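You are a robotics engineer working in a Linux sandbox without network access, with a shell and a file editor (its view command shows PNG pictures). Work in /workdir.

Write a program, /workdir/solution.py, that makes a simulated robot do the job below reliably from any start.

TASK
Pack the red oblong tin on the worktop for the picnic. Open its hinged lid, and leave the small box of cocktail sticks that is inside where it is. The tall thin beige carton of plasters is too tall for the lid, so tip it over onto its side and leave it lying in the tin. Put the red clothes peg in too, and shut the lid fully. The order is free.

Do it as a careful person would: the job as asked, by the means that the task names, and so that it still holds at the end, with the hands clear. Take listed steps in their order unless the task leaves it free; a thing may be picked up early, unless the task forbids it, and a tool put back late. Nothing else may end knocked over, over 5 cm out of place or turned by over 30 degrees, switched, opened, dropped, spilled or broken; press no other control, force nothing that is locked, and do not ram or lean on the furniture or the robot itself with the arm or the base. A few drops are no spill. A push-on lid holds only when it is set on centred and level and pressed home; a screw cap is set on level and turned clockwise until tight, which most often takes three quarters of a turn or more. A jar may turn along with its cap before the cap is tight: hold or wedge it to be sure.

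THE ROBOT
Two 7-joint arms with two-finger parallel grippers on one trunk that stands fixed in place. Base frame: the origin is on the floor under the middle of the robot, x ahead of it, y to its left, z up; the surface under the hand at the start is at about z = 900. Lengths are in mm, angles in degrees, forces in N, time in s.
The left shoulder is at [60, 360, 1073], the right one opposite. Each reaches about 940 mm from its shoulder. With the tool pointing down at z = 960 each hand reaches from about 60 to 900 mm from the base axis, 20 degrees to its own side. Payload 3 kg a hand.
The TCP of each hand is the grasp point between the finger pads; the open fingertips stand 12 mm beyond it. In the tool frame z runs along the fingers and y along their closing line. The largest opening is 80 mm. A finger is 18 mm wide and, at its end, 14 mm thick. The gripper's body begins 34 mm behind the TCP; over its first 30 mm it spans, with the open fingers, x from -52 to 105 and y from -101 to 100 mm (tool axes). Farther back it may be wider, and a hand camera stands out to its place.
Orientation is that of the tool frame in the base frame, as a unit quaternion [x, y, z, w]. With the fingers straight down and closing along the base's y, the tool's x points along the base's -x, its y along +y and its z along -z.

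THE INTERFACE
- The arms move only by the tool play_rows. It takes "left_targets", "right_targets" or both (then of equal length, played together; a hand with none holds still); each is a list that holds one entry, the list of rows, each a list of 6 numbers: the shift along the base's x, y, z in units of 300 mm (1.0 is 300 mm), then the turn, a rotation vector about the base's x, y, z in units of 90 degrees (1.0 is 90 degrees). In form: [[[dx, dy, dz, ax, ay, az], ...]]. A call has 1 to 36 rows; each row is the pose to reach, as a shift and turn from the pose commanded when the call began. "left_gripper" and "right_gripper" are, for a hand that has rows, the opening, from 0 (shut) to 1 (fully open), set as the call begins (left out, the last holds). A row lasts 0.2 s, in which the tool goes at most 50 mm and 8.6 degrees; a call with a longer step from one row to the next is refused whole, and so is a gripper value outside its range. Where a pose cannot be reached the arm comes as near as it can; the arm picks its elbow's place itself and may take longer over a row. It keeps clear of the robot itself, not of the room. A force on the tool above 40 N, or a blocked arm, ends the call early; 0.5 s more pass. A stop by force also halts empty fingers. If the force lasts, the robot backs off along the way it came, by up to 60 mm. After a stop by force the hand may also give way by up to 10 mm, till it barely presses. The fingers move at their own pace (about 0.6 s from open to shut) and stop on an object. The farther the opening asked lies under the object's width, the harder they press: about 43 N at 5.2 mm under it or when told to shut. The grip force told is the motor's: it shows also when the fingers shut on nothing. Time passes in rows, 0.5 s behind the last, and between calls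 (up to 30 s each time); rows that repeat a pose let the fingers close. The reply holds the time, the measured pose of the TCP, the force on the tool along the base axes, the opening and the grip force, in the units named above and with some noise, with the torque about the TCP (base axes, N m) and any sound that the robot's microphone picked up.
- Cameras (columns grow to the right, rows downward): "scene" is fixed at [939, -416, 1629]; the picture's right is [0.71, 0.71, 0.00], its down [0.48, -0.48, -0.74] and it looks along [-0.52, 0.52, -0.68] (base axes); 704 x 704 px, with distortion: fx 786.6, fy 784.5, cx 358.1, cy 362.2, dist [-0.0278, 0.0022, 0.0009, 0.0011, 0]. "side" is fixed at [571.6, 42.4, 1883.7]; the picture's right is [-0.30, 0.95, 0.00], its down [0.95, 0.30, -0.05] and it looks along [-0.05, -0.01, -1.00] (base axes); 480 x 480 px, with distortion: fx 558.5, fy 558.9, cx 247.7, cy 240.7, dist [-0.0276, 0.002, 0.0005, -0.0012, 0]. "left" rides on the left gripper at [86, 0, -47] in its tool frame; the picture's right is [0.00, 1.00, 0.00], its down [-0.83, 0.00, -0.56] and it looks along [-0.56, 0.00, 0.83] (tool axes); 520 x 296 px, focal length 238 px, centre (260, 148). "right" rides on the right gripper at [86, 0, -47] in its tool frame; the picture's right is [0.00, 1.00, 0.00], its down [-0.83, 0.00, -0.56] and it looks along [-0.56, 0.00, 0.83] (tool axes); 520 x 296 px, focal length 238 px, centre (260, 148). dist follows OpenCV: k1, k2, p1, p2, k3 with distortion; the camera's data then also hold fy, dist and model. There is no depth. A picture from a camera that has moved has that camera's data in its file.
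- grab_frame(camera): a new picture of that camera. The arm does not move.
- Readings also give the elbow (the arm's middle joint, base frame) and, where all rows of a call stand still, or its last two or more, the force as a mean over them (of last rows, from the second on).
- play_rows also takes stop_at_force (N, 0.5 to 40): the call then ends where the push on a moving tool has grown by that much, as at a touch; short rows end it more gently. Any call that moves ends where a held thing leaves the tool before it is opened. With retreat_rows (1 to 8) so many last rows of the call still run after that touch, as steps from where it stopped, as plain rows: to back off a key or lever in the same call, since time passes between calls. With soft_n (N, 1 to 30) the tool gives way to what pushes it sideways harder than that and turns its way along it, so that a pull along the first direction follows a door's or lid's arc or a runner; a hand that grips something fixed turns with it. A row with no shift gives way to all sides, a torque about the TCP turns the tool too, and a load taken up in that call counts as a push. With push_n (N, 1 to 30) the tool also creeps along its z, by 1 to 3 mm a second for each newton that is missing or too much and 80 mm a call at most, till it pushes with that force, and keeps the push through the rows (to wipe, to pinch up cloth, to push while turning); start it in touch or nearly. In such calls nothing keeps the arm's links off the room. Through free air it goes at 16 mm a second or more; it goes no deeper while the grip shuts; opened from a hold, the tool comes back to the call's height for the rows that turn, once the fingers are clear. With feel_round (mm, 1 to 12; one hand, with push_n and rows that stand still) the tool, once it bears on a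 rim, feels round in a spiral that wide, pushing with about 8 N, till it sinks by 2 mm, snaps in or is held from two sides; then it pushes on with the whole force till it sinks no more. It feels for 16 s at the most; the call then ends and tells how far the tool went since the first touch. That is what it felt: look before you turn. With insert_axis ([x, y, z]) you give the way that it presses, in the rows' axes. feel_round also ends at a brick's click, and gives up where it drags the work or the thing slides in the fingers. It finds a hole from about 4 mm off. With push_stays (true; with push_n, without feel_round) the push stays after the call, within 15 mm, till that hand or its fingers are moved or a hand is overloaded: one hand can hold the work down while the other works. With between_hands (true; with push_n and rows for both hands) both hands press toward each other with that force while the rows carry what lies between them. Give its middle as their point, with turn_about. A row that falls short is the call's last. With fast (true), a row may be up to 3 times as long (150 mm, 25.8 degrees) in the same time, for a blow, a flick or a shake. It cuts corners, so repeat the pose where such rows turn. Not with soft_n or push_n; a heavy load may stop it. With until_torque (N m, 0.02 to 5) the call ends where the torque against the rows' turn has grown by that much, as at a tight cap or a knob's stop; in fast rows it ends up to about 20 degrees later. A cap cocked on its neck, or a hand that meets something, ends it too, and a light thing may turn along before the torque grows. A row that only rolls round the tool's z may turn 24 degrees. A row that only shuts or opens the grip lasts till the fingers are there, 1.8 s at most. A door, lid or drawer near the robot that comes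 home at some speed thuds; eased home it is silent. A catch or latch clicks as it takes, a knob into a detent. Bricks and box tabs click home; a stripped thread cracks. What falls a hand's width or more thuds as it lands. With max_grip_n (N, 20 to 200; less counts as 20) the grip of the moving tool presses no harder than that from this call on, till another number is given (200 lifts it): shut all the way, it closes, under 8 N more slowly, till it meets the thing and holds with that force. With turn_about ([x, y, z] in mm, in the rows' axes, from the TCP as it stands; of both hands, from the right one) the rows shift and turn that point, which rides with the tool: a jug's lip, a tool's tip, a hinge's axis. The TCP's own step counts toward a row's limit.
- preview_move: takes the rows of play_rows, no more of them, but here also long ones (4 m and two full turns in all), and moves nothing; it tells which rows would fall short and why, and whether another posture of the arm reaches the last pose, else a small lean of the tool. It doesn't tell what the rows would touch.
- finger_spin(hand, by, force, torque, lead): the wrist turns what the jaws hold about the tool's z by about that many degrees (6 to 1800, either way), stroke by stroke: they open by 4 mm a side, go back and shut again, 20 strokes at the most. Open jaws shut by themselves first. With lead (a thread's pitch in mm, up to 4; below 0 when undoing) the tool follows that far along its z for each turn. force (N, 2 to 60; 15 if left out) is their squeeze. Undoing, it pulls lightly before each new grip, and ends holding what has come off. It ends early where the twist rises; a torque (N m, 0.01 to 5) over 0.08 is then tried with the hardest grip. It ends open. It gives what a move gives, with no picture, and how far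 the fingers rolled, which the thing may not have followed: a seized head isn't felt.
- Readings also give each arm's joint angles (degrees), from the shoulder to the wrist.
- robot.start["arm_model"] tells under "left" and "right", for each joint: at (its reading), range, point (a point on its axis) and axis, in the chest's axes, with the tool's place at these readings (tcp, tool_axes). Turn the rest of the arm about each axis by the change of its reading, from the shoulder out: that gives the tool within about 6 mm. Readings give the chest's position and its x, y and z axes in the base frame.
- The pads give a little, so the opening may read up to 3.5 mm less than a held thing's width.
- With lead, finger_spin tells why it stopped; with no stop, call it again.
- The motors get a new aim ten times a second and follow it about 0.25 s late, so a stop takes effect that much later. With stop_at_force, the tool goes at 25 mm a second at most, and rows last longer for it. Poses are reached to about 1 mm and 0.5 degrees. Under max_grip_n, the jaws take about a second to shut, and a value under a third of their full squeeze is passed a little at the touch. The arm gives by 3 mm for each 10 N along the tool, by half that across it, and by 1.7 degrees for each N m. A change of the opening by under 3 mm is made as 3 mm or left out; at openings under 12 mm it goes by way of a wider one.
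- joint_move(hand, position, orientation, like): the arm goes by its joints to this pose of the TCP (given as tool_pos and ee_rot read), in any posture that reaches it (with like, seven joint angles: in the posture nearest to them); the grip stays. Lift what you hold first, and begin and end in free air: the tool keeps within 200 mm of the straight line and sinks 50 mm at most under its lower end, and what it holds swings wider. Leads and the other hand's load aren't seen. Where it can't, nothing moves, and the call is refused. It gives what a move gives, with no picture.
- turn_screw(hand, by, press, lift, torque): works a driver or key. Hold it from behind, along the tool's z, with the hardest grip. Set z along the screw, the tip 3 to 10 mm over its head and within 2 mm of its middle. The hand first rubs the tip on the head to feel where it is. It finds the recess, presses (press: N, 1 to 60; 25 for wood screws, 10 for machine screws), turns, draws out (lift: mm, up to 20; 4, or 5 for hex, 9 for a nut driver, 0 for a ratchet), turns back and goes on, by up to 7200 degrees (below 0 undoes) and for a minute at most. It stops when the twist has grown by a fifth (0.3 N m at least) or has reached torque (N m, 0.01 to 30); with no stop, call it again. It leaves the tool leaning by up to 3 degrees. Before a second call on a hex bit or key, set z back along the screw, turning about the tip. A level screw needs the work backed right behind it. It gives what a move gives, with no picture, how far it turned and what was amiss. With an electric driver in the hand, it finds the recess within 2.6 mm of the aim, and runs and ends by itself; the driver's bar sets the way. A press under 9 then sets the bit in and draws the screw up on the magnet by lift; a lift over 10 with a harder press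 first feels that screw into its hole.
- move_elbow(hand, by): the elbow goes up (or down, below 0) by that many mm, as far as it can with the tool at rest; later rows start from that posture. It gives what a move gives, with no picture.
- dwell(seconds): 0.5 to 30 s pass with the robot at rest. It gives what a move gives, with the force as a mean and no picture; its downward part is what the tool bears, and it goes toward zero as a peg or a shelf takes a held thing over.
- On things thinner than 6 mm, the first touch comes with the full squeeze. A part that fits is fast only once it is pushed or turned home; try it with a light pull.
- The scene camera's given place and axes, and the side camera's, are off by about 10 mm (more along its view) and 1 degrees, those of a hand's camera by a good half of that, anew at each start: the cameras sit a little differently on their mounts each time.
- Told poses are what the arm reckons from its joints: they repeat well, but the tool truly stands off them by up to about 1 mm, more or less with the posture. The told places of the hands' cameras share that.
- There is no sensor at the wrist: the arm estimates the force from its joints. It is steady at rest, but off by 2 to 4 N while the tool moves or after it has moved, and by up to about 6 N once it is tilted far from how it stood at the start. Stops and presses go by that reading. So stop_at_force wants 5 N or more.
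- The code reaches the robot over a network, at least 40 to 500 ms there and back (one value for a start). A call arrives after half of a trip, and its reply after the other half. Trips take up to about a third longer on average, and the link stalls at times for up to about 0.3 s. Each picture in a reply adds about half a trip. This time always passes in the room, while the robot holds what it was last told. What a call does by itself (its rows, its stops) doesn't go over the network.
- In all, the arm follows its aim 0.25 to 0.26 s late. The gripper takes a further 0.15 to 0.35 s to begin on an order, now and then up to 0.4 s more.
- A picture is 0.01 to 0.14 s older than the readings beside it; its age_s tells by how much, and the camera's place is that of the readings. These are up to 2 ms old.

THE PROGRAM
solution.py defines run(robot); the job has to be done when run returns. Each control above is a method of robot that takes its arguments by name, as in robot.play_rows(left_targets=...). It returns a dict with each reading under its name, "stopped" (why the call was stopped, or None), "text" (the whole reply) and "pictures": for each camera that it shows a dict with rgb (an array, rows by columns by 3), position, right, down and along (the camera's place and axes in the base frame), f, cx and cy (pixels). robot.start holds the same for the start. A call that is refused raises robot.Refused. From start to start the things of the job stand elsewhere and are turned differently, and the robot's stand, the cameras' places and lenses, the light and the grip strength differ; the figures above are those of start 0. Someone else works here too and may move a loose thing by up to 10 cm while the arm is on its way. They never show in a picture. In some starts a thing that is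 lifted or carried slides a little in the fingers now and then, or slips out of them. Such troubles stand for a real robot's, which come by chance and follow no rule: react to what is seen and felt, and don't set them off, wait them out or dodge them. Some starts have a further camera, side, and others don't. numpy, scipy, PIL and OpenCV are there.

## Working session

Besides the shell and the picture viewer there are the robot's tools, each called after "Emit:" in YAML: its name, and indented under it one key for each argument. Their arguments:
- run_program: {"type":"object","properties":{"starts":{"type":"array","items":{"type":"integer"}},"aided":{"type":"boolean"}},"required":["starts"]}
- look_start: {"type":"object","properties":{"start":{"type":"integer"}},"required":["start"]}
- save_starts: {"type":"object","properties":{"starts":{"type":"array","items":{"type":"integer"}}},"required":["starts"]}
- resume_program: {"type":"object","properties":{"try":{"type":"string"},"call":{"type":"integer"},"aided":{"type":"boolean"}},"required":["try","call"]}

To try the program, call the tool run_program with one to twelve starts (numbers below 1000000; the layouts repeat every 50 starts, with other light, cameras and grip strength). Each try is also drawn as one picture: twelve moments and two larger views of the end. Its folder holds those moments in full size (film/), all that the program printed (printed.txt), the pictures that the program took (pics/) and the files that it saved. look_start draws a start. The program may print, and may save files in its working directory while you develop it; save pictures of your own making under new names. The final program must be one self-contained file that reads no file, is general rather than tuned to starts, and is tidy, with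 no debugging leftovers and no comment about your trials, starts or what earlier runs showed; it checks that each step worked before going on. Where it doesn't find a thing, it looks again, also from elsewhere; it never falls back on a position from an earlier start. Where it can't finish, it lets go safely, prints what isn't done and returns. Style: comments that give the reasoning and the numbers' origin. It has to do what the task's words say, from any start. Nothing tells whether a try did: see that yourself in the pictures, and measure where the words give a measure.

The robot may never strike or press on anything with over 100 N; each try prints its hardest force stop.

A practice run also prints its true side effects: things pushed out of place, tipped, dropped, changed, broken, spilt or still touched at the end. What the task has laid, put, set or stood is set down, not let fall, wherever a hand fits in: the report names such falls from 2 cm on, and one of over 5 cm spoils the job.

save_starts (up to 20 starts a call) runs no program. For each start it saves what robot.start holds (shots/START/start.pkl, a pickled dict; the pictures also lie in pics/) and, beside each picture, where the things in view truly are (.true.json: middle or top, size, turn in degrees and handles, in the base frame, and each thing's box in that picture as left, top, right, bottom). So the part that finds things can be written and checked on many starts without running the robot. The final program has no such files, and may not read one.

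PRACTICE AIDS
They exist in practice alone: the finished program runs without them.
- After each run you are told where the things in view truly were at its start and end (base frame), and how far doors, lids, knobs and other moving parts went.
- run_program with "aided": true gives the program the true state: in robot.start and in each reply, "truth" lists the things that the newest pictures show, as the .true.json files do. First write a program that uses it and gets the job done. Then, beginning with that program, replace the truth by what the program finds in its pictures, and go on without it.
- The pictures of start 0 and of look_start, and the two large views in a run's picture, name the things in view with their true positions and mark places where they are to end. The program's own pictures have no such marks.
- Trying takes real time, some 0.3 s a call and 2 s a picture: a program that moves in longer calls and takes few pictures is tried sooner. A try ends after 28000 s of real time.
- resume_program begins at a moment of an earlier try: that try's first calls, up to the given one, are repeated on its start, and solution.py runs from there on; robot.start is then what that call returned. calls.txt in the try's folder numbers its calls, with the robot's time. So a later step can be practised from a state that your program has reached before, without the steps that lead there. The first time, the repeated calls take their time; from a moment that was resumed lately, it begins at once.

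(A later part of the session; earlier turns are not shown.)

```bash
cd /workdir && cat parts/60_plan.py
```

```text
# ---------------------------------------------------------------- planning

class Scene(namedtuple("Scene", "front back tin angle things")):
    """What is known: the free strip of worktop, the tin, its lid's angle, the loose things."""

    def without(self, *names):
        return self._replace(things={n: t for n, t in self.things.items() if n not in names})

    def having(self, name, thing):
        return self._replace(things={**self.things, name: thing})

    def tin_solids(self):
        return [apply(self.tin, BODY), apply(lid_pose(self.tin, self.angle), LID)]

    def in_tin(self, pose):
        x, y, _ = (inverse(self.tin) @ pose)[:3, 3]
        return abs(x) < 65 and abs(y) < 90

    def with_tin(self, tin, angle):
        """What is in the tin moves with it."""
        moved = tin @ inverse(self.tin)
        inside = {n: Thing(moved @ t.pose, t.size) for n, t in self.things.items() if self.in_tin(t.pose)}
        return self._replace(tin=tin, angle=angle, things={**self.things, **inside})

    def inside(self):
        return [n for n, t in self.things.items() if self.in_tin(t.pose)]

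    def loose(self, *left_out):
        return list(self.without(*left_out, *self.inside()).things.values())

    def room_boxes(self):
        """The back row has clear glasses, which pictures hardly show, so it counts as steps
        all along: the mugs' handles, then the height of the jug, then the appliances."""
        steps = [(shift(self.back + x + 300, 0, TOP), (600, 3000, 2 * z)) for x, z in ((-20, 92), (5, 111), (110, 320))]
        return [(shift(700, 0, TOP - 100), (2000, 3000, 200)), *steps]

    def tin_boxes(self):
        lid = lid_pose(self.tin, self.angle)
        boxes = [(lid @ shift(z=(RIM + LID_TOP) / 2), (130, 180, LID_TOP - RIM)), (lid @ shift(71, 0, 84), TAB)]
        for s in (-1, 1):
            boxes += [(self.tin @ shift(64 * s, 0, RIM / 2), (2, 180, RIM)),
                      (self.tin @ shift(0, 88.5 * s, RIM / 2), (130, 3, RIM))]
        return boxes

    def boxes(self):
        """All that is in the way, the worktop first."""
        return self.room_boxes() + self.tin_boxes() + list(self.things.values())


# reach and hold are the tool's pose in the thing's frame before and after the fingers shut.
Grasp = namedtuple("Grasp", "reach hold opening width cost")
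Move = namedtuple("Move", "hand grasp goal")
STAND_OFF = shift(z=-70)        # from there, what the fingers aim at is in the picture's middle
# How much nearer the back row the hand may come, and how high it may carry: in this order.
LEEWAYS = ((0, 1110), (0, 1230), (18, 1230), (40, 1230))
PLAY = 10.0                     # the fingers open by this much to let go


def carton_grasps(size, tipping):
    """15 mm inside the top. For tipping, at a corner and leaning, so as to stay
    above the worktop through a quarter turn."""
    z = max(size[2] / 2 - 15, 19 - size[2] / 2)
    ways = (grid([size[0] / 2 - 15], (15, 30, 45, 60, 75), (0, 180), (0, 180)) if tipping else
            grid((0, 18, -18, 36, -36), (0, 10, -10, 20, -20), (0, 180), [0]))
    poses = turn(Z, ways[:, 3]) @ shift(ways[:, 0], 0, z) @ leaning(ways[:, 1], ways[:, 2])
    costs = abs(ways[:, 1] - 45) / 3 if tipping else abs(ways[:, 0]) / 4 + abs(ways[:, 1]) / 2
    return [Grasp(p, p, min(size[1] + 35, 80), size[1], c) for p, c in zip(poses, costs)]


def low_grip(x, lean, flip):
    """A grip on the peg with the fingertips' lowest corner 1.5 mm over the worktop."""
    height = 1.5 + 12 * np.cos(np.radians(lean)) + 9 * abs(np.sin(np.radians(lean)))
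    return shift(x, 0, height - PEG[2] / 2) @ leaning(lean, flip)


def peg_grasps(packing):
    """The palm is longer than the tin, so the fingertips stay 35 mm above its floor. For
    packing, the peg is thus taken by its jaws with the tool leaning, and then hangs down.
    Where room is short it may be taken askew (it turns as the fingers shut) or end to end."""
    if packing:
        grips = [low_grip(-28, -lean, flip) for lean, flip in grid((40, 31, 26, 20), (180, 0))]
        return [Grasp(grip, grip, 36, 10, 0) for grip in grips]
    grasps = []
    for lean, flip in grid((0, 20, -20), (0, 180)):
        grip, lengthwise = low_grip(0, lean, flip), turn(Z, 90) @ low_grip(0, lean, flip)
        grasps += [Grasp(shift(x) @ turn(Z, askew) @ grip, shift(x) @ grip, 40 + 0.6 * abs(askew), 12,
                         abs(lean) / 4 + abs(askew) / 2 - x / 4) for x, askew in grid((-8, -22), range(-54, 55, 18))]
        grasps.append(Grasp(lengthwise, lengthwise, 80, PEG[0], 60 + abs(lean) / 4))
    return grasps


def packing_goals(scene, name):
    """Free poses in the tin and their costs. The open lid leaves the palm room only along the
    hinge, so both things lie across the tin: the carton best 100 mm from the sticks, which
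    leaves the fingers room for the peg. That has its far end on the floor as it is let go."""
    sticks = scene.things.get("sticks")
    side = np.sign((inverse(scene.tin) @ sticks.pose)[1, 3]) if sticks else 0
    if name == "carton":
        y, yaw = grid(np.arange(-48, 49, 12) if side else [0], (0, 180)).T
        size, goals, costs = ON_SIDE, placed(0, y, FLOOR + ON_SIDE[2] / 2, yaw), abs(y + 36 * side) / 2
    else:
        x, y, yaw, hang = grid((10, 22), np.arange(-45, 46, 9) if side else [0], (0, 180), (31, 36, 42, 50)).T
        z = FLOOR + PEG[0] / 2 * np.sin(np.radians(hang)) + PEG[2] / 2 * np.cos(np.radians(hang))
        size, goals, costs = PEG, placed(x, y, z, yaw) @ turn(Y, hang), 2 * (hang - 31) + abs(y - 20 * side) / 4
    goals = scene.tin @ goals
    free = room_round(goals, size, scene.without(name).boxes()[1:]) > 5
    return goals[free], costs[free]


def room_round(poses, size, boxes):
    return gap(apply(poses, thing_balls(Thing(np.eye(4), size))[:, :3]), 5, boxes)


def lowering(scene, goal, size):
    """How far a thing comes straight down onto its goal: from 15 mm above worktop or rim."""
    return 15 + (TOP + RIM - solid(Thing(goal, size))[:, 2].min() if scene.in_tin(goal) else 5)


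def end_costs(scene, name, hand, grasp, poses, taking):
    """How awkward it is to take a thing from, or put it at, each pose; inf where it can't be done."""
    worktop, *others = scene.without(name).boxes()
    tools = (poses @ (grasp.reach if taking else grasp.hold))[:, None]
    rises = shift(z=np.linspace(0, lowering(scene, poses[0], scene.things[name].size), 4))
    ways = np.concatenate([rises @ tools, tools @ shift(z=np.linspace(0, STAND_OFF[2, 3], 4)[1:])], 1)
    spare = ease(hand, ways).min(1)
    costs, near = np.full(len(poses), np.inf), spare > 0
    if near.any():
        balls = hand_balls(grasp.opening if taking else grasp.width + PLAY)
        rooms = clearance(hand, ways[near], balls, others)
        fits = (rooms.min(1) > 2) & (clearance(hand, ways[near, 0], balls, [worktop]) > 0.5)
        costs[near] = np.where(fits, np.maximum(25 - spare[near], 0) + 2 * np.maximum(12 - rooms[:, 1:].min(1), 0), np.inf)
    return costs


def carrying(scene, name, hand, start, held, goal, highest):
    """A route for a held thing to above its goal. What slips out shouldn't fall far or
    off the worktop, so it goes as low as it can, and never beyond the front edge."""
    balls = np.vstack([hand_balls(held.size[1]), thing_balls(held)])
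    end = shift(z=lowering(scene, goal, held.size)) @ goal @ inverse(held.pose)
    heights = np.arange(min(start[2, 3], end[2, 3]), highest, 25)
    return route(hand, start, end, balls, scene.without(name).boxes(), heights, scene.front + 30)


def whole_way(scene, name, move, highest):
    """The tool's poses through a move, or None if the thing can't be carried there."""
    hand, grasp, goal = move
    thing = scene.things[name]
    taken = thing.pose @ grasp.reach
    legs = carrying(scene, name, hand, shift(z=20) @ taken, Thing(inverse(grasp.hold), thing.size), goal, highest)
    if legs is None:
        return None
    return [taken @ STAND_OFF, taken, *legs[1][::4], legs[2][-1], goal @ grasp.hold, goal @ grasp.hold @ STAND_OFF]


def best_first(offers, count):
    """The cheapest possible few of each hand's (cost, move, ...); alike moves fail alike."""
    offers = sorted((o for o in offers if o[0] < np.inf), key=lambda o: o[0])
    return sorted((o for hand in SIDE for o in [o for o in offers if o[1].hand == hand][:count]), key=lambda o: o[0])


def when_packing(scene, name):
    """The scene as it will be when a thing goes in: the lid open, the carton before the peg."""
    return scene if scene.angle >= AJAR else scene._replace(angle=OPEN).without(*["carton"] * (name == "peg"))


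def packing_ends(scene, name):
    """For each hand and grasp that can put the thing into the tin, the best goal."""
    goals, goal_costs = packing_goals(scene, name)
    offers = []
    for hand, grasp in itertools.product(SIDE, peg_grasps(True) if name == "peg" else carton_grasps(ON_SIDE, False)):
        costs = goal_costs + grasp.cost + end_costs(scene, name, hand, grasp, goals, False)
        offers += [(costs[i], Move(hand, grasp, goals[i])) for i in np.argsort(costs)[:2]]
    return best_first(offers, 10)


def plan_packing(scene, name, highest, reachable):
    """A move that takes a thing from where it is into the tin, or None."""
    ahead, scene = scene.angle < AJAR, when_packing(scene, name)
    pose, size = scene.things[name]
    if size in (ON_SIDE, PEG):
        offers = [(cost + end_costs(scene, name, move.hand, move.grasp, pose[None], True)[0], move)
                  for cost, move in packing_ends(scene, name)]
        for _, move in best_first(offers, 2):
            way = whole_way(scene, name, move, highest)
            if way and (ahead or reachable(move.hand, way)):
                return move
    return None


def free_spots(scene, name):
    """Places on the worktop with room round them, those on the way to the tin first."""
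    spots = grid(np.arange(scene.front + 75, scene.back - 70, 45), np.arange(-480, 481, 40), [TOP + 10])
    spots = spots[gap(spots[:, None], 0, scene.without(name).boxes()[1:]) > 65]
    length = sum(k * np.linalg.norm((spots - p[:3, 3])[:, :2], axis=1)
                 for k, p in ((1, scene.things[name].pose), (1.3, scene.tin)))
    return spots[np.argsort(length + np.maximum(scene.front + 120 - spots[:, 0], 0))]


def plan_setting_out(scene, name, highest, reachable):
    """A move on the worktop after which a thing can be packed, or None. It tips the carton
    onto its narrow side (a flat one first onto its end), turns a thing or hands it over."""
    pose, size = scene.things[name]
    tipping = size in (UPRIGHT, FLAT)
    after = size[::-1] if tipping else size
    takes = best_first([(grasp.cost + end_costs(scene, name, hand, grasp, pose[None], True)[0], Move(hand, grasp, None))
                        for grasp in (peg_grasps(False) if size == PEG else carton_grasps(size, tipping))
                        for hand in SIDE], 8)
    later = when_packing(scene, name).having(name, Thing(pose, after))
    packs = packing_ends(later, name) if size != FLAT else [(0, Move(take.hand, None, None)) for _, take in takes[:1]]
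    tried = 0
    for x, y, _ in free_spots(scene, name) if takes and packs else ():
        rests = placed(x, y, TOP + after[2] / 2, np.arange(0, 360, 22.5))
        # The other loose thing needs room for the hand as well.
        room = np.minimum(room_round(rests, after, scene.without(name).boxes()[1:]),
                          room_round(rests, after, scene.loose(name)) - 60)
        onward = np.array([cost + (end_costs(later, name, pack.hand, pack.grasp, rests, True) if pack.grasp else 0 * room)
                           for cost, pack in packs]) + np.where(room > 35, 0, np.inf)
        offers = []
        for cost, (hand, grasp, _) in takes if onward.min() < np.inf else ():
            # Tipping brings the grasped side to the top.
            goals = rests @ turn(Y, -90) @ turn(Z, 180 * (grasp.hold[0, 3] < 0)) if tipping else rests
            costs = (cost + onward.min(0) + 10 * np.linalg.norm(goals[:, :3, 1] - pose[:3, 1], axis=1)
                     + end_costs(scene, name, hand, grasp, goals, False))
            i = np.argmin(costs)
            offers.append((costs[i], Move(hand, grasp, goals[i]), Thing(rests[i], after), packs[np.argmin(onward[:, i])][1]))
        for _, move, rest, pack in best_first(offers, 1):
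            way = whole_way(scene, name, move, highest)
            if way and (size == FLAT or whole_way(later.having(name, rest), name, pack, highest)) and reachable(move.hand, way):
                return move
            tried += 1
        if tried > 40:
            break
    return None


def plan_move(scene, name, reachable):
    """The next move toward packing a thing, taking no more leeway than is needed, or None."""
    for (deeper, highest), planner in itertools.product(LEEWAYS, (plan_packing, plan_setting_out)):
        move = planner(scene._replace(back=scene.back + deeper), name, highest, reachable)
        if move:
            return move
    return None


def lid_way(tin, lean, flip, start, end):
    """The tool's poses as it leads the tab from one angle to another, 3 degrees a row.

    The tab juts 12 mm from the lid's edge. The fingers, 18 mm wide, pinch its sides 6 mm
    from their tips and keep 2.5 mm off that edge. An upright lid would drag the light tin
    along, so from 55 degrees up they close in and end by bearing lightly on the edge."""
    angles = np.linspace(start, end, int(abs(end - start) / 3) + 2)
    slant = np.radians(angles + lean)
    off = np.interp(angles, (55, OPEN), (2.5, -1.5 if end > start else 2.5))
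    grips = lid_pose(tin, angles) @ shift(65 + off + 6 * abs(np.sin(slant)) + 9 * abs(np.cos(slant)), 0, 84)
    tools = tin @ leaning(lean, flip) @ shift(z=np.full(len(angles), -6))
    tools[:, :3, 3] += grips[:, :3, 3] - tin[:3, 3]
    return tools


def plan_lid(scene, end, reachable):
    """The hand, lean and flip with which to turn the lid to an angle."""
    found = []
    others = scene.room_boxes() + list(scene.things.values())
    for hand, (lean, flip) in itertools.product(SIDE, grid((-20, -10, 0, 10, 20, 30), (0, 180))):
        way = lid_way(scene.tin, lean, flip, scene.angle, end)
        way = np.concatenate([way[:1] @ STAND_OFF, way[::4], way[-1:], way[-1:] @ shift(z=-25)])
        spare, room = ease(hand, way).min(), clearance(hand, way, hand_balls(45), others).min()
        over_lid = gap(apply(way[[1, -2]], PALM[:, :3]), PALM[:, 3], scene._replace(angle=0).tin_boxes()).min()
        if spare > 0 and min(room, over_lid) > 5 and np.ptp(last_joint(hand, way)) < 90:
            found.append((max(30 - spare, 0) + max(20 - min(room, over_lid), 0) + abs(lean + 5) / 2, hand, lean, flip, way))
    for _, hand, lean, flip, way in sorted(found, key=lambda f: f[0]):
        if reachable(hand, way):
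            return hand, lean, flip
    raise GiveUp("neither hand reaches the lid's tab")


def plan_look(scene, target, toward, at_work):
    """A hand and pose from which the camera sees a point from about that direction."""
    yaws, leans, distances = grid(np.arange(0, 360, 30), (0, 12, 24, 34), (280, 330)).T
    tools = turn(Z, yaws) @ leaning(leans)
    cameras = tools @ CAMERA
    tools[:, :3, 3] = target - distances[:, None] * cameras[:, :3, 2] - cameras[:, :3, 3]
    off = np.degrees(np.arccos(np.clip(-cameras[:, :3, 2] @ unit(toward), -1, 1)))
    offers = []
    for hand in SIDE:
        spare, room = ease(hand, tools), clearance(hand, tools[:, None], hand_balls(80), scene.boxes())[:, 0]
        costs = 2 * off + distances / 10 + np.maximum(30 - spare, 0) + 15 * (hand != at_work[0])
        costs += abs(last_joint(hand, tools) - last_joint(hand, at_work[1][hand])) / 15
        costs[(spare < 5) | (room < 20)] = np.inf
        offers.append((costs.min(), hand, tools[np.argmin(costs)]))
    cost, hand, pose = min(offers, key=lambda o: o[0])
    return (hand, pose) if cost < np.inf else None
```

```bash
cd /workdir && cat parts/80_job.py; cat tail.py; cat dev.py
```

```text
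# ----------------------------------------------------------------- the job

# For the left hand, mirrored for the right: x, y, z, yaw, lean. The views overlap widely
# and come from all round, and the hand stays above the open lid (220 mm).
SURVEY = [(590, 120, 1200, 55, 0), (560, 380, 1200, 0, 0), (640, 170, 1200, -90, 0), (650, 220, 1170, 180, 30)]
PARK = (420, 500, 1250, -45, 0)
SIZES = {"carton": (UPRIGHT, ON_SIDE, FLAT), "peg": (PEG,), "sticks": (STICKS,)}
LAYERS = {"carton": card_layers, "peg": red_layers}
LAYERS_IN_TIN = {"carton": bright_layers, "peg": red_layers, "sticks": green_layers}


def posture(hand, x, y, z, yaw, lean):
    return placed(x, SIDE[hand] * y, z, SIDE[hand] * yaw) @ leaning(lean)


class Job:
    def __init__(self, robot):
        self.arms = Arms(robot)
        self.scene = None
        self.at_work = "right"      # the other hand is parked

    # ---- getting about

    def way_to(self, hand, pose):
        """Empty, the hand crosses above the upright carton's height, wherever that may be."""
        boxes = self.scene.boxes() if self.scene else [(shift(700, 0, TOP), (2000, 3000, 2))]
        return route(hand, self.arms.pose(hand), pose, hand_balls(80), boxes, np.arange(1075, 1300, 30))

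    def follow(self, hand, legs, pace, **options):
        for leg in legs:
            if mismatch(self.arms.pose(hand), leg[-1], cuboid((60, 60, 60))) > 1.5:
                if self.arms.move(hand, leg, pace, **options) > 12 and (self.arms.reading["stopped"] or leg is legs[-1]):
                    raise Mishap(f"the {hand} hand didn't get where it was sent")

    def use(self, hand):
        if hand != self.at_work:
            self.go(self.at_work, posture(self.at_work, *PARK))
            self.at_work = hand

    def go(self, hand, pose, opening=80):
        self.use(hand)
        legs = self.way_to(hand, pose)
        if legs is None:
            raise Mishap(f"the {hand} hand has no clear way")
        self.follow(hand, legs[:1], 40)
        self.follow(hand, legs[1:], 40, **{f"{hand}_gripper": opening / 80})
        if abs(self.arms.width(hand) - opening) > 3:
            self.arms.grip(hand, opening)

    def reachable(self, hand, way):
        self.use(hand)
        legs = self.way_to(hand, way[0])
        return legs is not None and self.arms.reaches(hand, [*legs[1][::6], legs[1][-1], *way])

    # ---- looking

    def look_at(self, target, toward=Z):
        """A list of the one view of a point, empty if no hand gets there."""
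        plan = plan_look(self.scene, target, toward, (self.at_work, {h: self.arms.pose(h) for h in SIDE}))
        if plan is None:
            return []
        self.go(*plan)
        return [self.arms.look(plan[0])]

    def survey(self):
        """Look over the whole worktop and find everything afresh."""
        views = []
        for hand in sorted(SIDE, key=lambda h: (h == self.at_work) == (self.scene is None)):
            for place in SURVEY:
                self.go(hand, posture(hand, *place))
                views.append(self.arms.look(hand))
        if self.scene is None:
            self.arms.mounts = calibrate(views)
        front, back = self.scene[:2] if self.scene else free_strip(views)
        area = (front - 10, -600), (back + 20, 600)
        tin, angle, quality = find_tin(views, area)
        note("tin", tin, angle, quality)
        if quality < 0.4:
            raise Mishap("the tin isn't to be seen")
        scene = self.scene or Scene(front, back, tin, angle, {})
        self.scene = scene.without(*set(scene.things) - set(scene.inside())).with_tin(tin, angle)
        if angle == 0:
            self.find_front(views)
        elif angle >= AJAR:
            self.look_inside()
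        for name in ("carton", "peg"):
            if name not in self.scene.things:
                self.find_outside(name, views, area)

    def find_front(self, views):
        """The tab is on the wall that bears the lettering: its contrast is 0.17 and more,
        the plain wall's under 0.08."""
        tins = [self.scene.tin, self.scene.tin @ turn(Z, 180)]
        for tin in sorted(tins, key=lambda t: t[0, 0]):
            if all(lettering(views, t) is None for t in tins):
                views = views + self.look_at(apply(tin, np.array([(65, 0, 45)]))[0], tin[:3, 0] + 1.4 * Z)
        note("lettering", [lettering(views, t) for t in tins])
        self.scene = self.scene.with_tin(max(tins, key=lambda t: lettering(views, t) or 0.12), 0.0)

    def find_outside(self, name, views, area):
        """Where the views don't show the thing, look straight down at more places."""
        middle = (self.scene.front + self.scene.back) / 2
        for more in ([], grid([middle], (-380, -130, 130, 380), [TOP])):
            views = views + [view for place in more for view in self.look_at(place)]
            thing, quality = find_thing(views, LAYERS[name], SIZES[name], TOP, area, self.scene.tin_solids(), 10)
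            note(name, thing, quality)
            if quality > FAIR:
                self.scene = self.scene.having(name, thing)
                return
        raise Mishap(f"the {name} isn't to be seen")

    def look_inside(self):
        """Measure the open tin and what lies in it."""
        views = self.look_at(self.scene.tin[:3, 3])
        self.refit_tin(views)
        scene = self.scene.without(*self.scene.inside())
        corners = apply(scene.tin, grid((-50, 50), (-75, 75), [0]))[:, :2]
        for name in [n for n in SIZES if n not in scene.things]:
            sizes = (ON_SIDE, FLAT, UPRIGHT) if name == "carton" else SIZES[name]
            thing, quality = find_thing(views, LAYERS_IN_TIN[name], sizes, TOP + FLOOR, (corners.min(0), corners.max(0)), [], 4)
            note("inside", name, thing, quality)
            if quality > (FAIR if name == "carton" else 0.3) and scene.in_tin(thing.pose):
                scene = scene.having(name, thing)
        self.scene = scene

    def refit_tin(self, views, hidden=()):
        scene = self.scene
        tin, angle, quality = fit_tin(views, scene.tin, scene.angle, [*map(solid, scene.loose()), *hidden], 4.0)
        note("tin", tin, angle, quality)
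        if quality < 0.35:
            raise Mishap("the tin isn't where it was")
        self.scene = scene.with_tin(tin, angle)

    def refit_thing(self, name, view):
        """Measure a thing on the worktop from close by. One that was pushed along itself
        still fits its old place fairly well, so the surroundings are searched too."""
        old, hidden = self.scene.things[name], self.scene.tin_solids()
        thing, quality = fit_thing([view], LAYERS[name], old, hidden)
        area = old.pose[:2, 3] - 60, old.pose[:2, 3] + 60
        rival, rival_quality = find_thing([view], LAYERS[name], [old.size], TOP, area, hidden, 3)
        note(name, thing, quality, rival, rival_quality)
        if quality < 0.4 or rival_quality > quality + 0.1 and np.linalg.norm((rival.pose - thing.pose)[:, 3]) > 6:
            raise Mishap(f"the {name} isn't where it was")
        self.scene = self.scene.having(name, thing)
        return thing

    # ---- handling

    def check_grip(self, name, hand, grasp):
        """The pads give by up to 3.5 mm, and the peg tapers."""
        note("width", self.arms.width(hand), grasp.width)
        if abs(self.arms.width(hand) - grasp.width) > 5:
            raise Mishap(f"the {name} isn't in the fingers as it should be")

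    def take(self, name, hand, grasp):
        """Grip a thing and lift it by 20 mm."""
        self.go(hand, self.scene.things[name].pose @ grasp.reach @ STAND_OFF, grasp.opening)
        tool = self.refit_thing(name, self.arms.look(hand)).pose @ grasp.reach
        try:
            if self.arms.feel(hand, tool @ shift(z=-55), tool) > 4:
                raise Mishap(f"the fingers met something on their way to the {name}")
            self.arms.grip(hand, 0)
            self.arms.look(hand)
            self.check_grip(name, hand, grasp)
        except Mishap:
            self.arms.grip(hand, grasp.opening)
            self.arms.feel(hand, tool @ STAND_OFF)
            raise
        self.arms.feel(hand, shift(z=20) @ tool)

    def carry(self, name, hand, held, goal):
        for deeper, highest in LEEWAYS:
            scene = self.scene._replace(back=self.scene.back + deeper)
            legs = carrying(scene, name, hand, self.arms.pose(hand), held, goal, highest + 25)
            if legs:
                return self.follow(hand, legs, 25)
        raise Mishap(f"there is no clear way for the {name}")

    def put(self, name, hand, grasp, goal):
        """Carry the held thing to above its goal, lower it, let go and draw back."""
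        held = Thing(inverse(grasp.hold), self.scene.things[name].size)
        self.arms.look(hand)
        self.check_grip(name, hand, grasp)
        self.carry(name, hand, held, goal)
        view = self.arms.look(hand)
        self.check_grip(name, hand, grasp)
        if self.scene.in_tin(goal):
            in_tin = inverse(self.scene.tin) @ goal
            self.refit_tin([view], [apply(view.tool, solid(held))])
            goal = self.scene.tin @ in_tin
        tool = goal @ inverse(held.pose)
        above = shift(z=lowering(self.scene, goal, held.size)) @ tool
        short = self.arms.feel(hand, above, tool)
        note("put short", short, self.arms.reading["stopped"])
        # A thing that has slid down in the fingers touches early, but the sticks' box is 25 mm high.
        if short > 20:
            self.arms.feel(hand, above)
            raise Mishap(f"the {name} met something on its way down")
        self.release(hand)
        self.scene = self.scene.having(name, settled(Thing(goal, held.size)))

    def release(self, hand):
        self.arms.grip(hand, self.arms.width(hand) + PLAY)
        self.arms.feel(hand, self.arms.pose(hand) @ STAND_OFF)

    def transfer(self, name, move):
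        hand, grasp, goal = move
        note("move", name, hand, goal, grasp.cost, goal @ grasp.hold)
        self.take(name, hand, grasp)
        try:
            self.put(name, hand, grasp, goal)
        except Mishap:
            if self.arms.width(hand) > 4:
                self.put(name, hand, grasp, self.scene.things[name].pose)
            raise
        if not self.scene.in_tin(goal):
            self.refit_thing(name, self.arms.look(hand))
            return
        self.look_inside()
        if name not in self.scene.things:
            raise Mishap(f"the {name} isn't to be seen in the tin")

    def turn_lid(self, end):
        """Lead the lid by its tab. The pinch is so light that the tab swivels between the pads."""
        hand, lean, flip = plan_lid(self.scene, end, self.reachable)
        note("lid", hand, lean, flip)
        self.go(hand, lid_way(self.scene.tin, lean, flip, self.scene.angle, end)[0] @ STAND_OFF, 45)
        self.refit_tin([self.arms.look(hand)])
        way = lid_way(self.scene.tin, lean, flip, self.scene.angle, end)
        try:
            if self.arms.feel(hand, way[0] @ shift(z=-40), way[0]) > 5:
                raise Mishap("the fingers met something on their way to the tab")
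            note("tab width", self.arms.grip(hand, TAB[1] - 1.5))
            if self.arms.width(hand) < TAB[1] - 0.8:
                raise Mishap("the tab isn't between the fingers")
            short = self.arms.move(hand, way[1:], 7.0, stop_at_force=12)
            note("lid short", short, self.arms.width(hand), self.arms.reading["stopped"])
            self.scene = self.scene._replace(angle=end)
            if short > 12 or self.arms.width(hand) < TAB[1] - 0.8:
                raise Mishap("the lid didn't go all the way")
        finally:
            self.arms.grip(hand, 45)
            self.arms.feel(hand, self.arms.pose(hand) @ shift(z=-30))

    def press_lid(self):
        """Press the lid home with shut fingers. Their height at the touch tells if it is."""
        hand = self.at_work
        tool = self.arms.pose(hand)
        lowest = 12 * -tool[2, 2] + 9 * abs(tool[2, 0])
        tool[:3, 3] = apply(self.scene.tin, np.array([(40, 0, LID_TOP + lowest)]))[0]
        self.arms.move(hand, [shift(z=25) @ tool], 20, **{f"{hand}_gripper": 0})
        self.arms.feel(hand, shift(z=-4) @ tool)
        gape = self.arms.pose(hand)[2, 3] - tool[2, 3]
        note("gape", gape, self.arms.reading[f"{hand}_contact_force"], self.arms.reading["stopped"])
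        self.arms.move(hand, [shift(z=60) @ tool], 20)

    # ---- the order of things

    def waiting(self):
        inside = self.scene.inside() if self.scene else []
        return [name for name in ("carton", "peg") if name not in inside]

    def step(self):
        """Do the next thing that the scene calls for. Tells whether that was the last."""
        waiting, is_open = self.waiting(), self.scene.angle >= AJAR
        if not waiting:
            self.turn_lid(0.0)
            self.press_lid()
            return True
        # The open lid is in the way, so things are set out for packing before it goes up.
        for name in waiting:
            move = plan_move(self.scene, name, self.reachable)
            if move and (is_open or not self.scene.in_tin(move.goal)):
                self.transfer(name, move)
                return False
        if is_open:
            raise GiveUp(f"no hand can bring the {waiting[0]} into the tin")
        self.turn_lid(OPEN)
        self.look_inside()
        return False

    def work(self):
        for _ in range(6):
            try:
                self.survey()
                for _ in range(12):
                    if self.step():
                        return
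            except Mishap as mishap:
                print(f"Looking again: {mishap}.")
                note("MISHAP", mishap)
        raise GiveUp("too much went wrong")


def run(robot):
    job = Job(robot)
    try:
        job.work()
        job.go(job.at_work, posture(job.at_work, *PARK))
    except (GiveUp, Mishap) as reason:
        print("Not done:", reason)


# ---- dev tail
import pickle, time as _time, traceback
_LOG, _VIEWS, _J = [], [], []
def _fmt(v):
    if isinstance(v, str) and v.startswith('stopped in'): return 'STOP'
    if isinstance(v, Thing): return _fmt(v.pose) + 'h%d' % v.size[2]
    if isinstance(v, np.ndarray) and v.shape == (4, 4):
        return '(%.1f %.1f %.1f|%.1f p%.1f)' % (*v[:3, 3], heading(v), np.degrees(np.arcsin(np.clip(-v[2, 0], -1, 1))))
    if isinstance(v, (float, np.floating)): return '%.2f' % v
    if isinstance(v, (list, tuple, np.ndarray)): return '[' + ' '.join(_fmt(x) for x in v) + ']'
    return str(v)
def note(*a):
    t = _J[0].arms.reading['time_s'] if _J else 0
    _LOG.append('%5.0f v%d ' % (t, len(_VIEWS) - 1) + ' '.join(_fmt(v) for v in a))
class _Spy:
    def __init__(s, r): s.r = r; s.start = r.start; s.Refused = r.Refused; s.calls = []
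    def __getattr__(s, n):
        def f(**k):
            out = getattr(s.r, n)(**k)
            s.calls.append((n, k, {a: b for a, b in out.items() if a != 'pictures'}))
            if n == 'grab_frame':
                h = k['camera']; j = _J[0]
                _VIEWS.append(dict(hand=h, picture=out['pictures'][h], truth=out.get('truth'), width=j.arms.width(h), scene=None if j.scene is None else tuple(j.scene[:4]) + ({n: tuple(t) for n, t in j.scene.things.items()},),
                                   where=[f.name for f in traceback.extract_stack()[-6:-2]], call=len(s.calls)))
            if n == 'preview_move' and any('fall short' in a for a in out): note('PREVIEW', out['text'][:300])
            if n == 'play_rows' and (out['stopped'] or 'short' in out['text'] or 'sound' in out['text'] or 'hear' in out['text']):
                note('call', len(s.calls), (out['stopped'] or '')[:70], {a: str(b)[:150] for a, b in out.items() if a not in s.start and a not in ('truth', 'stopped') and 'allow' not in a and 'stopped' not in a and 'mean' not in a})
            return out
        return f
_run, _init = run, Job.__init__
def _new_init(self, robot):
    _init(self, robot); _J.append(self)
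Job.__init__ = _new_init
def run(robot):
    spy = _Spy(robot); t0 = _time.process_time()
    try:
        _run(spy)
    except Exception:
        note(traceback.format_exc()); print('CRASH', traceback.format_exc()[-300:])
    finally:
        note('cpu', _time.process_time() - t0)
        open('log.txt', 'w').write('\n'.join(_LOG) + '\n')
        pickle.dump(dict(views=_VIEWS, mounts=_J[0].arms.mounts, calls=spy.calls), open('log.pkl', 'wb'))
import glob, pickle, json, time, sys, os, numpy as np, cv2
np.set_printoptions(precision=2, suppress=True, linewidth=200)
src=''.join(open(f).read() for f in sorted(glob.glob('/workdir/parts/*.py'))).rstrip()+'\n'
open('/workdir/main.py','w').write(src)
from main import *
import main as M, gt
IDS=[0,3,4,7,10,13,16,22,30,33,34,39]
def survey(i):
    return [View(h,p,80) for h,p,t in pickle.load(open(f'/workdir/runs/006_start{i}/views.pkl','rb'))]
def calibrated(i):
    v=survey(i); m=pickle.load(open(f'/workdir/my/mounts{i}.pkl','rb'))
    for x in v: x.pose=x.told@m[x.hand]
    return v
def true_scene(i):
    T=gt.things(i); t=T['crackers tin']; c=T['fabric plasters box']; p=T['clothes peg']
    pc=apply(placed(*p['centre'],p['yaw']),np.array([[0,-4.3,0]]))[0]
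    return placed(*t['centre'][:2],TOP,t['yaw']-90), Thing(placed(*c['centre'],c['yaw']),UPRIGHT), Thing(placed(pc[0],pc[1],905.5,p['yaw']),PEG)
def draw(v,solids,img=None,sc=1):
    im=np.ascontiguousarray(v.rgb[...,::-1].astype(np.uint8)) if img is None else np.repeat(np.nan_to_num(np.clip(img,0,1)*255,nan=100).astype(np.uint8)[...,None],3,2)
    im=cv2.resize(im,None,fx=sc,fy=sc,interpolation=cv2.INTER_LINEAR)
    for s in solids:
        cv2.polylines(im,[cv2.convexHull(np.round(np.clip((v.project(s)+.5)*sc-.5,-9999,9999)*8).astype(np.int32))],True,(0,255,0),1,cv2.LINE_AA,3)
    return im
def sheet(ims,cols,out='my/a.png'):
    H=max(i.shape[0] for i in ims); W=max(i.shape[1] for i in ims)
    ims=[cv2.copyMakeBorder(i,0,H-i.shape[0],0,W-i.shape[1],0) for i in ims]
    while len(ims)%cols: ims.append(ims[0]*0)
    cv2.imwrite(out,np.vstack([np.hstack(ims[i:i+cols]) for i in range(0,len(ims),cols)]))
def err(a,b,sym=360):
    d=a[:3,3]-b[:3,3]; return '(%.1f %.1f %.1f°)'%(d[0],d[1],(heading(a)-heading(b)+sym/2)%sym-sym/2)
def load_run(name):
    L=pickle.load(open(f'/workdir/runs/{name}/log.pkl','rb')); V=[]
    for d in L['views']:
        v=View(d['hand'],d['picture'],d['width']); v.pose=v.told@L['mounts'][v.hand]; v.where=d['where']; v.call=d['call']
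        s=d['scene']; v.scene=None if s is None else Scene(*s[:4],{n:Thing(*t) for n,t in s[4].items()})
        t=d['truth']; t=t['things'] if isinstance(t,dict) else (t or [])
        v.truth={}
        for x in t:
            if 'centre' in x: v.truth.setdefault(x['name'],x)
        V.append(v)
    return V,L['calls']
def bgr(v): return np.ascontiguousarray(v.rgb[...,::-1].astype(np.uint8))
def show(r,a,b,thing='clothes peg'):
    V,C=load_run(r); print(r)
    for n in range(a,b+1):
        name,k,o=C[n-1]
        if name=='play_rows':
            h='left' if 'left_targets' in k else 'right'
            print(' ',n,h[0],len(k[h+'_targets'][0]),*[y if 'gripper' in x else x[:4] for x,y in k.items() if 'targets' not in x],'t',o['time_s'],o[h+'_tool_pos'],'F',o[h+'_contact_force'],'w',o[h+'_width'],(o['stopped'] or '')[11:60],o.get('heard') or '')
        elif name=='grab_frame':
            print(' ',n,'look v%d'%[v.call for v in V].index(n),[(x['centre'],x['yaw'],x.get('tilt')) for x in o['truth'] if x['name']==thing and 'centre' in x][:1])
```

```bash
cd /workdir && diff main.py solution.py | head -90; cat t5.py; cat plan_all.sh; cat t7.py; cat t8.py; cat gt.py; cat my/p.txt | cut -c1-220
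```

```text
1234a1235,1278
> def note(*a): pass
> def way2(tin, leans, flip, angles, inward, zz=84):
>     r = np.interp(angles, *inward)
>     grips = lid_pose(tin, angles) @ shift(r, 0, zz)
>     tools = tin @ leaning(np.interp(angles, *leans), flip) @ shift(z=np.full(len(angles), -6))
>     tools[:, :3, 3] += grips[:, :3, 3] - tin[:3, 3]
>     return tools
> def run(robot):
>     A = Arms(robot); h = 'left'; f = open('log.txt', 'w')
>     def truth():
>         T = {x['name']: x for x in robot.grab_frame(camera='scene')['truth'] if 'centre' in x}
>         t = T['crackers tin']; l = T['crackers tin lid']; l['tilt_'] = t.get('tilt')
>         return placed(*t['centre'][:2], TOP, t['yaw'] - 90), l
>     def ang(l):
>         for v in l.values():
>             if isinstance(v, dict) and 'now' in v: return v['now']
>             if isinstance(v, list) and v and isinstance(v[0], dict) and 'now' in v[0]: return v[0]['now']
>         return l['now']
>     flat = ([0, 104], [0, 0]); const = ([0, 104], [76.5, 76.5])
>     for tag, pinch, leans, inward in (('F', 25.8, ([0, 68, 104], [15, 15, -21]), const),
>                                       ('G', 26.5, ([0, 68, 92], [12, 12, -12]), ([0, 92, 104], [76.5, 76.5, 71])),
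>                                       ('H', 27.5, flat, ([0, 88, 104], [76.5, 76.5, 70])),
>                                       ('I', 26.5, flat, const)):
>         for end in (104, 0):
>             tin, l = truth(); a = ang(l)
>             cuts = [a, 68, 82, 92, 104] if end else [a, 68, 0]
>             if not end: inward = const
>             w = way2(tin, leans, 180, np.array([a]), inward)
>             A.move(h, [w[0] @ shift(z=-25)], 20, left_gripper=45 / 80); A.feel(h, w[0])
>             wd = A.grip(h, pinch); gf = A.reading['left_grip_force']; out = []
>             for u, v in zip(cuts, cuts[1:]):
>                 an = np.linspace(u, v, int(abs(v - u) / 3) + 2)
>                 part = way2(tin, leans, 180, an, inward)
>                 if tag == 'I' and end and u >= 68:
>                     part = way2(tin, leans, 180, an, ([0, 104], [74, 74]), 73)
>                     if u == 68:
>                         A.grip(h, 45); front = way2(tin, leans, 180, an[:1], ([0, 104], [74, 74]), 58)[0]
>                         A.move(h, [A.pose(h) @ shift(z=-8), front], 10); A.grip(h, 0)
>                 A.move(h, part[1:], 7.0, stop_at_force=20)
>                 t2, l2 = truth()
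>                 out.append('%.0f a%.0f t%s F%.0f' % ((inverse(tin) @ t2)[0, 3], ang(l2), l2['tilt_'], A.reading['left_contact_force'][2]) + (' STOP' if A.reading['stopped'] else ''))
>             if tag == 'I' and end: A.feel(h, A.pose(h) @ shift(z=-25))
>             A.grip(h, 45); A.feel(h, A.pose(h) @ shift(z=-25))
>             print(tag, end, wd, gf, out, file=f, flush=True)
from dev import *
def scene_of(i):
    tin,c,p=true_scene(i)
    d=pickle.load(open('my/d.pkl','rb'))[i]
    return Scene(510+d,800+d,tin,0.,{'carton':c,'peg':p})
ok=lambda h,w:True
def lev(sc,n,m):
    for k,(dp,hi) in enumerate(LEEWAYS):
        s2=sc._replace(back=sc.back+dp)
        if sc.in_tin(m.goal): s2=when_packing(s2,n)
        if end_costs(s2,n,m.hand,m.grasp,m.goal[None],False)[0]<np.inf and end_costs(s2,n,m.hand,m.grasp,sc.things[n].pose[None],True)[0]<np.inf and whole_way(s2,n,m,hi): return k
def desc(sc,n,m):
    k=lev(sc,n,m); k='' if k==0 else '!%s'%k
    if sc.in_tin(m.goal):
        return ('C%s%.0f'%(m.hand[0],m.grasp.cost) if n=='carton' else 'P%s%.0f'%(m.hand[0],np.degrees(np.arccos(m.goal[2,2]))))+k
    return '%s%s%.0f'%(n[0],m.hand[0],m.grasp.cost)+k
if __name__=='__main__':
  for i in map(int,sys.argv[1:]):
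    sc=scene_of(i); t0=time.time(); out='%d tin(%.0f %.0f %.0f)'%(i,*sc.tin[:2,3],heading(sc.tin))
    for n in('carton','peg'):
        m=plan_move(sc,n,ok)
        if m is None: out+=' %s-none'%n
        elif not sc.in_tin(m.goal):
            out+=' '+desc(sc,n,m); sc=sc.having(n,settled(Thing(m.goal,sc.things[n].size)))
    try: out+=' | %s %d %d'%plan_lid(sc,OPEN,ok)
    except GiveUp: out+=' | LID FAILS'
    for sd in (1,-1):
        s2=sc._replace(angle=OPEN).having('sticks',Thing(sc.tin@shift(0,63*sd,16.5),STICKS)); out+=' |'
        for n in('carton','peg'):
            for _ in range(3):
                m=plan_move(s2,n,ok)
                if m is None: out+=' %s FAILS'%n; break
                out+=' '+desc(s2,n,m); s2=s2.having(n,settled(Thing(m.goal,s2.things[n].size)))
                if s2.in_tin(s2.things[n].pose): break
    print(out,'%.0fs'%(time.time()-t0),flush=True)
export OMP_NUM_THREADS=1; python3 -c "import dev"; (timeout 550 python3 t5.py $(seq 0 2 39) > my/p0.txt 2>&1 & sleep 2; timeout 550 python3 t5.py $(seq 1 2 39) > my/p1.txt 2>&1; wait); sort -n my/p0.txt my/p1.txt > my/p.txt
from t5 import *
import inspect
src=inspect.getsource(M.plan_setting_out)
src=src.replace("    tried = 0\n","    tried = 0; print('  takes',[(m.hand[0],round(c)) for c,m in takes],'packs',[(m.hand[0],round(c)) for c,m in packs],len(free_spots(scene,name)))\n")
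src=src.replace("        offers = []\n","        offers = []; ST['room']+=room.max()>35; ST['onward']+=onward.min()<np.inf\n")
src=src.replace("            tried += 1\n","            tried += 1; ST['way' if way else 'noway']+=1\n")
import collections; M.ST=collections.Counter(); exec(src,M.__dict__)
i=int(sys.argv[1]); sc=scene_of(i); n=sys.argv[2]
if n=='peg':
    m=plan_move(sc,'carton',ok); sc=sc.having('carton',settled(Thing(m.goal,UPRIGHT)))
    if len(sys.argv)>3:
        sc=sc._replace(angle=OPEN).having('sticks',Thing(sc.tin@shift(0,63*int(sys.argv[3]),16.5),STICKS)); m=plan_move(sc,'carton',ok); sc=sc.having('carton',Thing(m.goal,ON_SIDE))
print('--',i); M.ST.clear()
for dp,hi in LEEWAYS[1:]:
    m=M.plan_setting_out(sc._replace(back=sc.back+dp),n,hi,ok); print(dp,m is not None,dict(M.ST)); M.ST.clear()
from dev import *
import re
def packs(r):
    """(name, view indices) of packing transfers"""
    V,C=load_run(r); out=[]
    for i,v in enumerate(V):
        if 'take' in v.where[-2:] and i+3<len(V) and 'put' in V[i+2].where[-2:] and 'put' in V[i+3].where[-2:] and i+4<len(V) and 'look_inside' in V[i+4].where:
            out.append(i)
    return V,out
if __name__=='__main__':
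  ims=[]
  for r in sorted(glob.glob('runs/'+sys.argv[1]+'*')):
    V,P=packs(r[5:])
    for i in P:
        name='clothes peg' if V[i+1].width<18 else 'fabric plasters box'
        rel=[]
        for v in V[i+1:i+4]:
            t=v.truth.get(name); rel.append(None if t is None else apply(inverse(v.tool),np.array([t['centre']]))[0].round())
        print(r[5:],name[:7],[v.width for v in V[i+1:i+4]],*rel)
        if name=='clothes peg': ims+= [bgr(V[i+1])[:,160:360],bgr(V[i+3])[:,160:360]]
  sheet(ims[:16],8)
import pickle, json, glob, os, numpy as np
def load(i): return pickle.load(open(f'/workdir/shots/{i}/start.pkl','rb'))
def things(i):
    T={}
    for f in glob.glob(f'/workdir/shots/{i}/pics/*.true.json'):
        for t in json.load(open(f))['things']:
            if 'centre' in t: T.setdefault(t['name'],t)
    return T
0 tin(595 -84 52) cl0 pr10 | left 0 180 | Cl0 Pr31 | Cl0 Pr50 5s
1 tin(703 23 -175) cl0 pr6 | left 20 180 | Cl0 Pl31 | Cl0 Pl31 5s
2 tin(626 -14 -96) cl5 pr28 | left -10 0 | Cr0 Pr31 | Cr0 Pr31 14s
3 tin(698 -178 67) cl10 peg-none | right 0 0 | Cr14 peg FAILS | Cr14 peg FAILS 6s
4 tin(566 -116 -164) cl0 | right -10 180 | Cl0 Pr31 | Cl0 Pr31 7s
5 tin(590 23 -171) cl10 | left 0 0 | cl0 Cl0 Pr31 | Cl0 Pr31 9s
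6 tin(707 175 -84) cl5 pr6 | left -10 0 | Cr14 Pl36 | Cl19 peg FAILS 11s
7 tin(656 -20 77) cr0 pr32 | right -10 0 | Cl0 Pl31!1 | Cl0 Pl31!1 21s
8 tin(628 70 -146) cl0 pr34!2 | left 0 0 | Cl0 pr24 Pl31 | Cl0 pr24 Pl31 11s
9 tin(562 -197 -6) cl10 | right 0 0 | Cr5 Pr31 | Cl0 Pr36 4s
10 tin(682 -53 15) cr10 pl11 | right -10 0 | Cl0 Pr36!3 | Cl0 Pr36!3 14s
11 tin(597 67 7) cl10 pr24 | left 0 0 | Cl9 Pr36 | Cl5 Pr36 5s
12 tin(576 58 -176) cl0 | left 0 0 | Cl0 Pr31 | cl0 Cl0 Pr31 8s
13 tin(593 -261 172) cl5 pr16 | right -10 0 | Cr0 Pr31 | Cr0 Pr31 5s
14 tin(627 34 36) cl0 | left 0 0 | Cl9 Pr31 | Cl0 Pr31 5s
15 tin(614 -118 -85) cr5 pr24 | right -10 180 | Cr0 Pr31 | Cr0 Pr31 11s
16 tin(682 -39 -122) cr10 pr25 | right 20 180 | Cr0 Pr31 | Cr0 Pr31 17s
17 tin(660 -53 -86) cr0 pr2 | left -10 0 | Cr0 Pr31 | Cr0 Pr31 9s
18 tin(659 58 172) cl10 | left 10 0 | Cl0 Pr31 | Cl0 Pr31 4s
19 tin(670 -54 -101) cl10 | left -10 0 | Cl14!1 Pr31 | Cl14!1 Pr31 44s
20 tin(663 69 -18) cl5 | left -10 0 | Cl5 pr2 Pl36 | Cl14 Pr31 6s
21 tin(577 46 -173) cr10 | left 0 0 | Cl0 Pr31 | Cl0 Pr31 6s
22 tin(653 -20 -122) cl5 pr34!2 | left 0 0 | cl14 Cl0 Pr31 | Cl14 Pr31 12s
23 tin(673 104 -55) cl0 | left -10 0 | Cr0 peg FAILS | Cr0 peg FAILS 9s
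24 tin(703 33 22) cl5 | left -10 0 | Cl10 pr2 Pl50 | Cl0 Pr36 6s
25 tin(651 38 127) cl10 | right 20 0 | Cl0 Pr31 | Cl0 pr7 Pr31 13s
26 tin(566 9 -180) cl10 pr7 | right 0 0 | Cl0 Pr31 | Cl0 Pr31 6s
27 tin(639 128 -88) cl0 pr2 | left 0 0 | Cr0 Pr31 | Cl14 Pr31 10s
28 tin(605 62 145) cl5 pl10 | right 10 0 | Cl0 pr2 Pl31 | Cl0 Pl31 14s
29 tin(621 44 -131) cr10 pl7 | left -10 0 | Cr0 Pl31 | Cr0 Pl31 14s
30 tin(668 -67 -11) cl0 pl65 | right -10 0 | Cl4 Pr36!2 | Cl10 pr2 Pl36 11s
31 tin(565 -141 -91) cl10 pr10 | left -10 0 | cl0 Cr0 Pr31 | Cr0 Pr31 9s
32 tin(629 -94 -161) cr5 pr6 | right 0 0 | Cl0 Pr31 | Cr0 Pr31 6s
33 tin(603 -65 47) cl10 | left -10 180 | Cl0 Pr31 | Cl0 Pr31 5s
34 tin(676 -96 -125) cl5 | right 10 180 | Cr0 Pr31 | Cr4 Pr50 4s
35 tin(620 -89 -122) cl10 | left 0 0 | cl9!1 Cr4!1 Pr31 | Cr9!1 Pr31 60s
36 tin(661 74 -2) cl5 pr6 | left 0 0 | Cl4 Pl36!2 | Cl10 Pl36 8s
37 tin(594 -114 132) cr10 pr34 | right -10 0 | Cl0 Pl31 | Cl0 Pl31 9s
38 tin(689 12 19) cr10 | left -10 0 | Cl5 peg FAILS | Cl0 Pr36 7s
39 tin(637 -119 82) cl5 pr25!3 | right 0 0 | Cl10 pr38 Pr36!1 | Cl0 pr38 Pr36!1 62s
```

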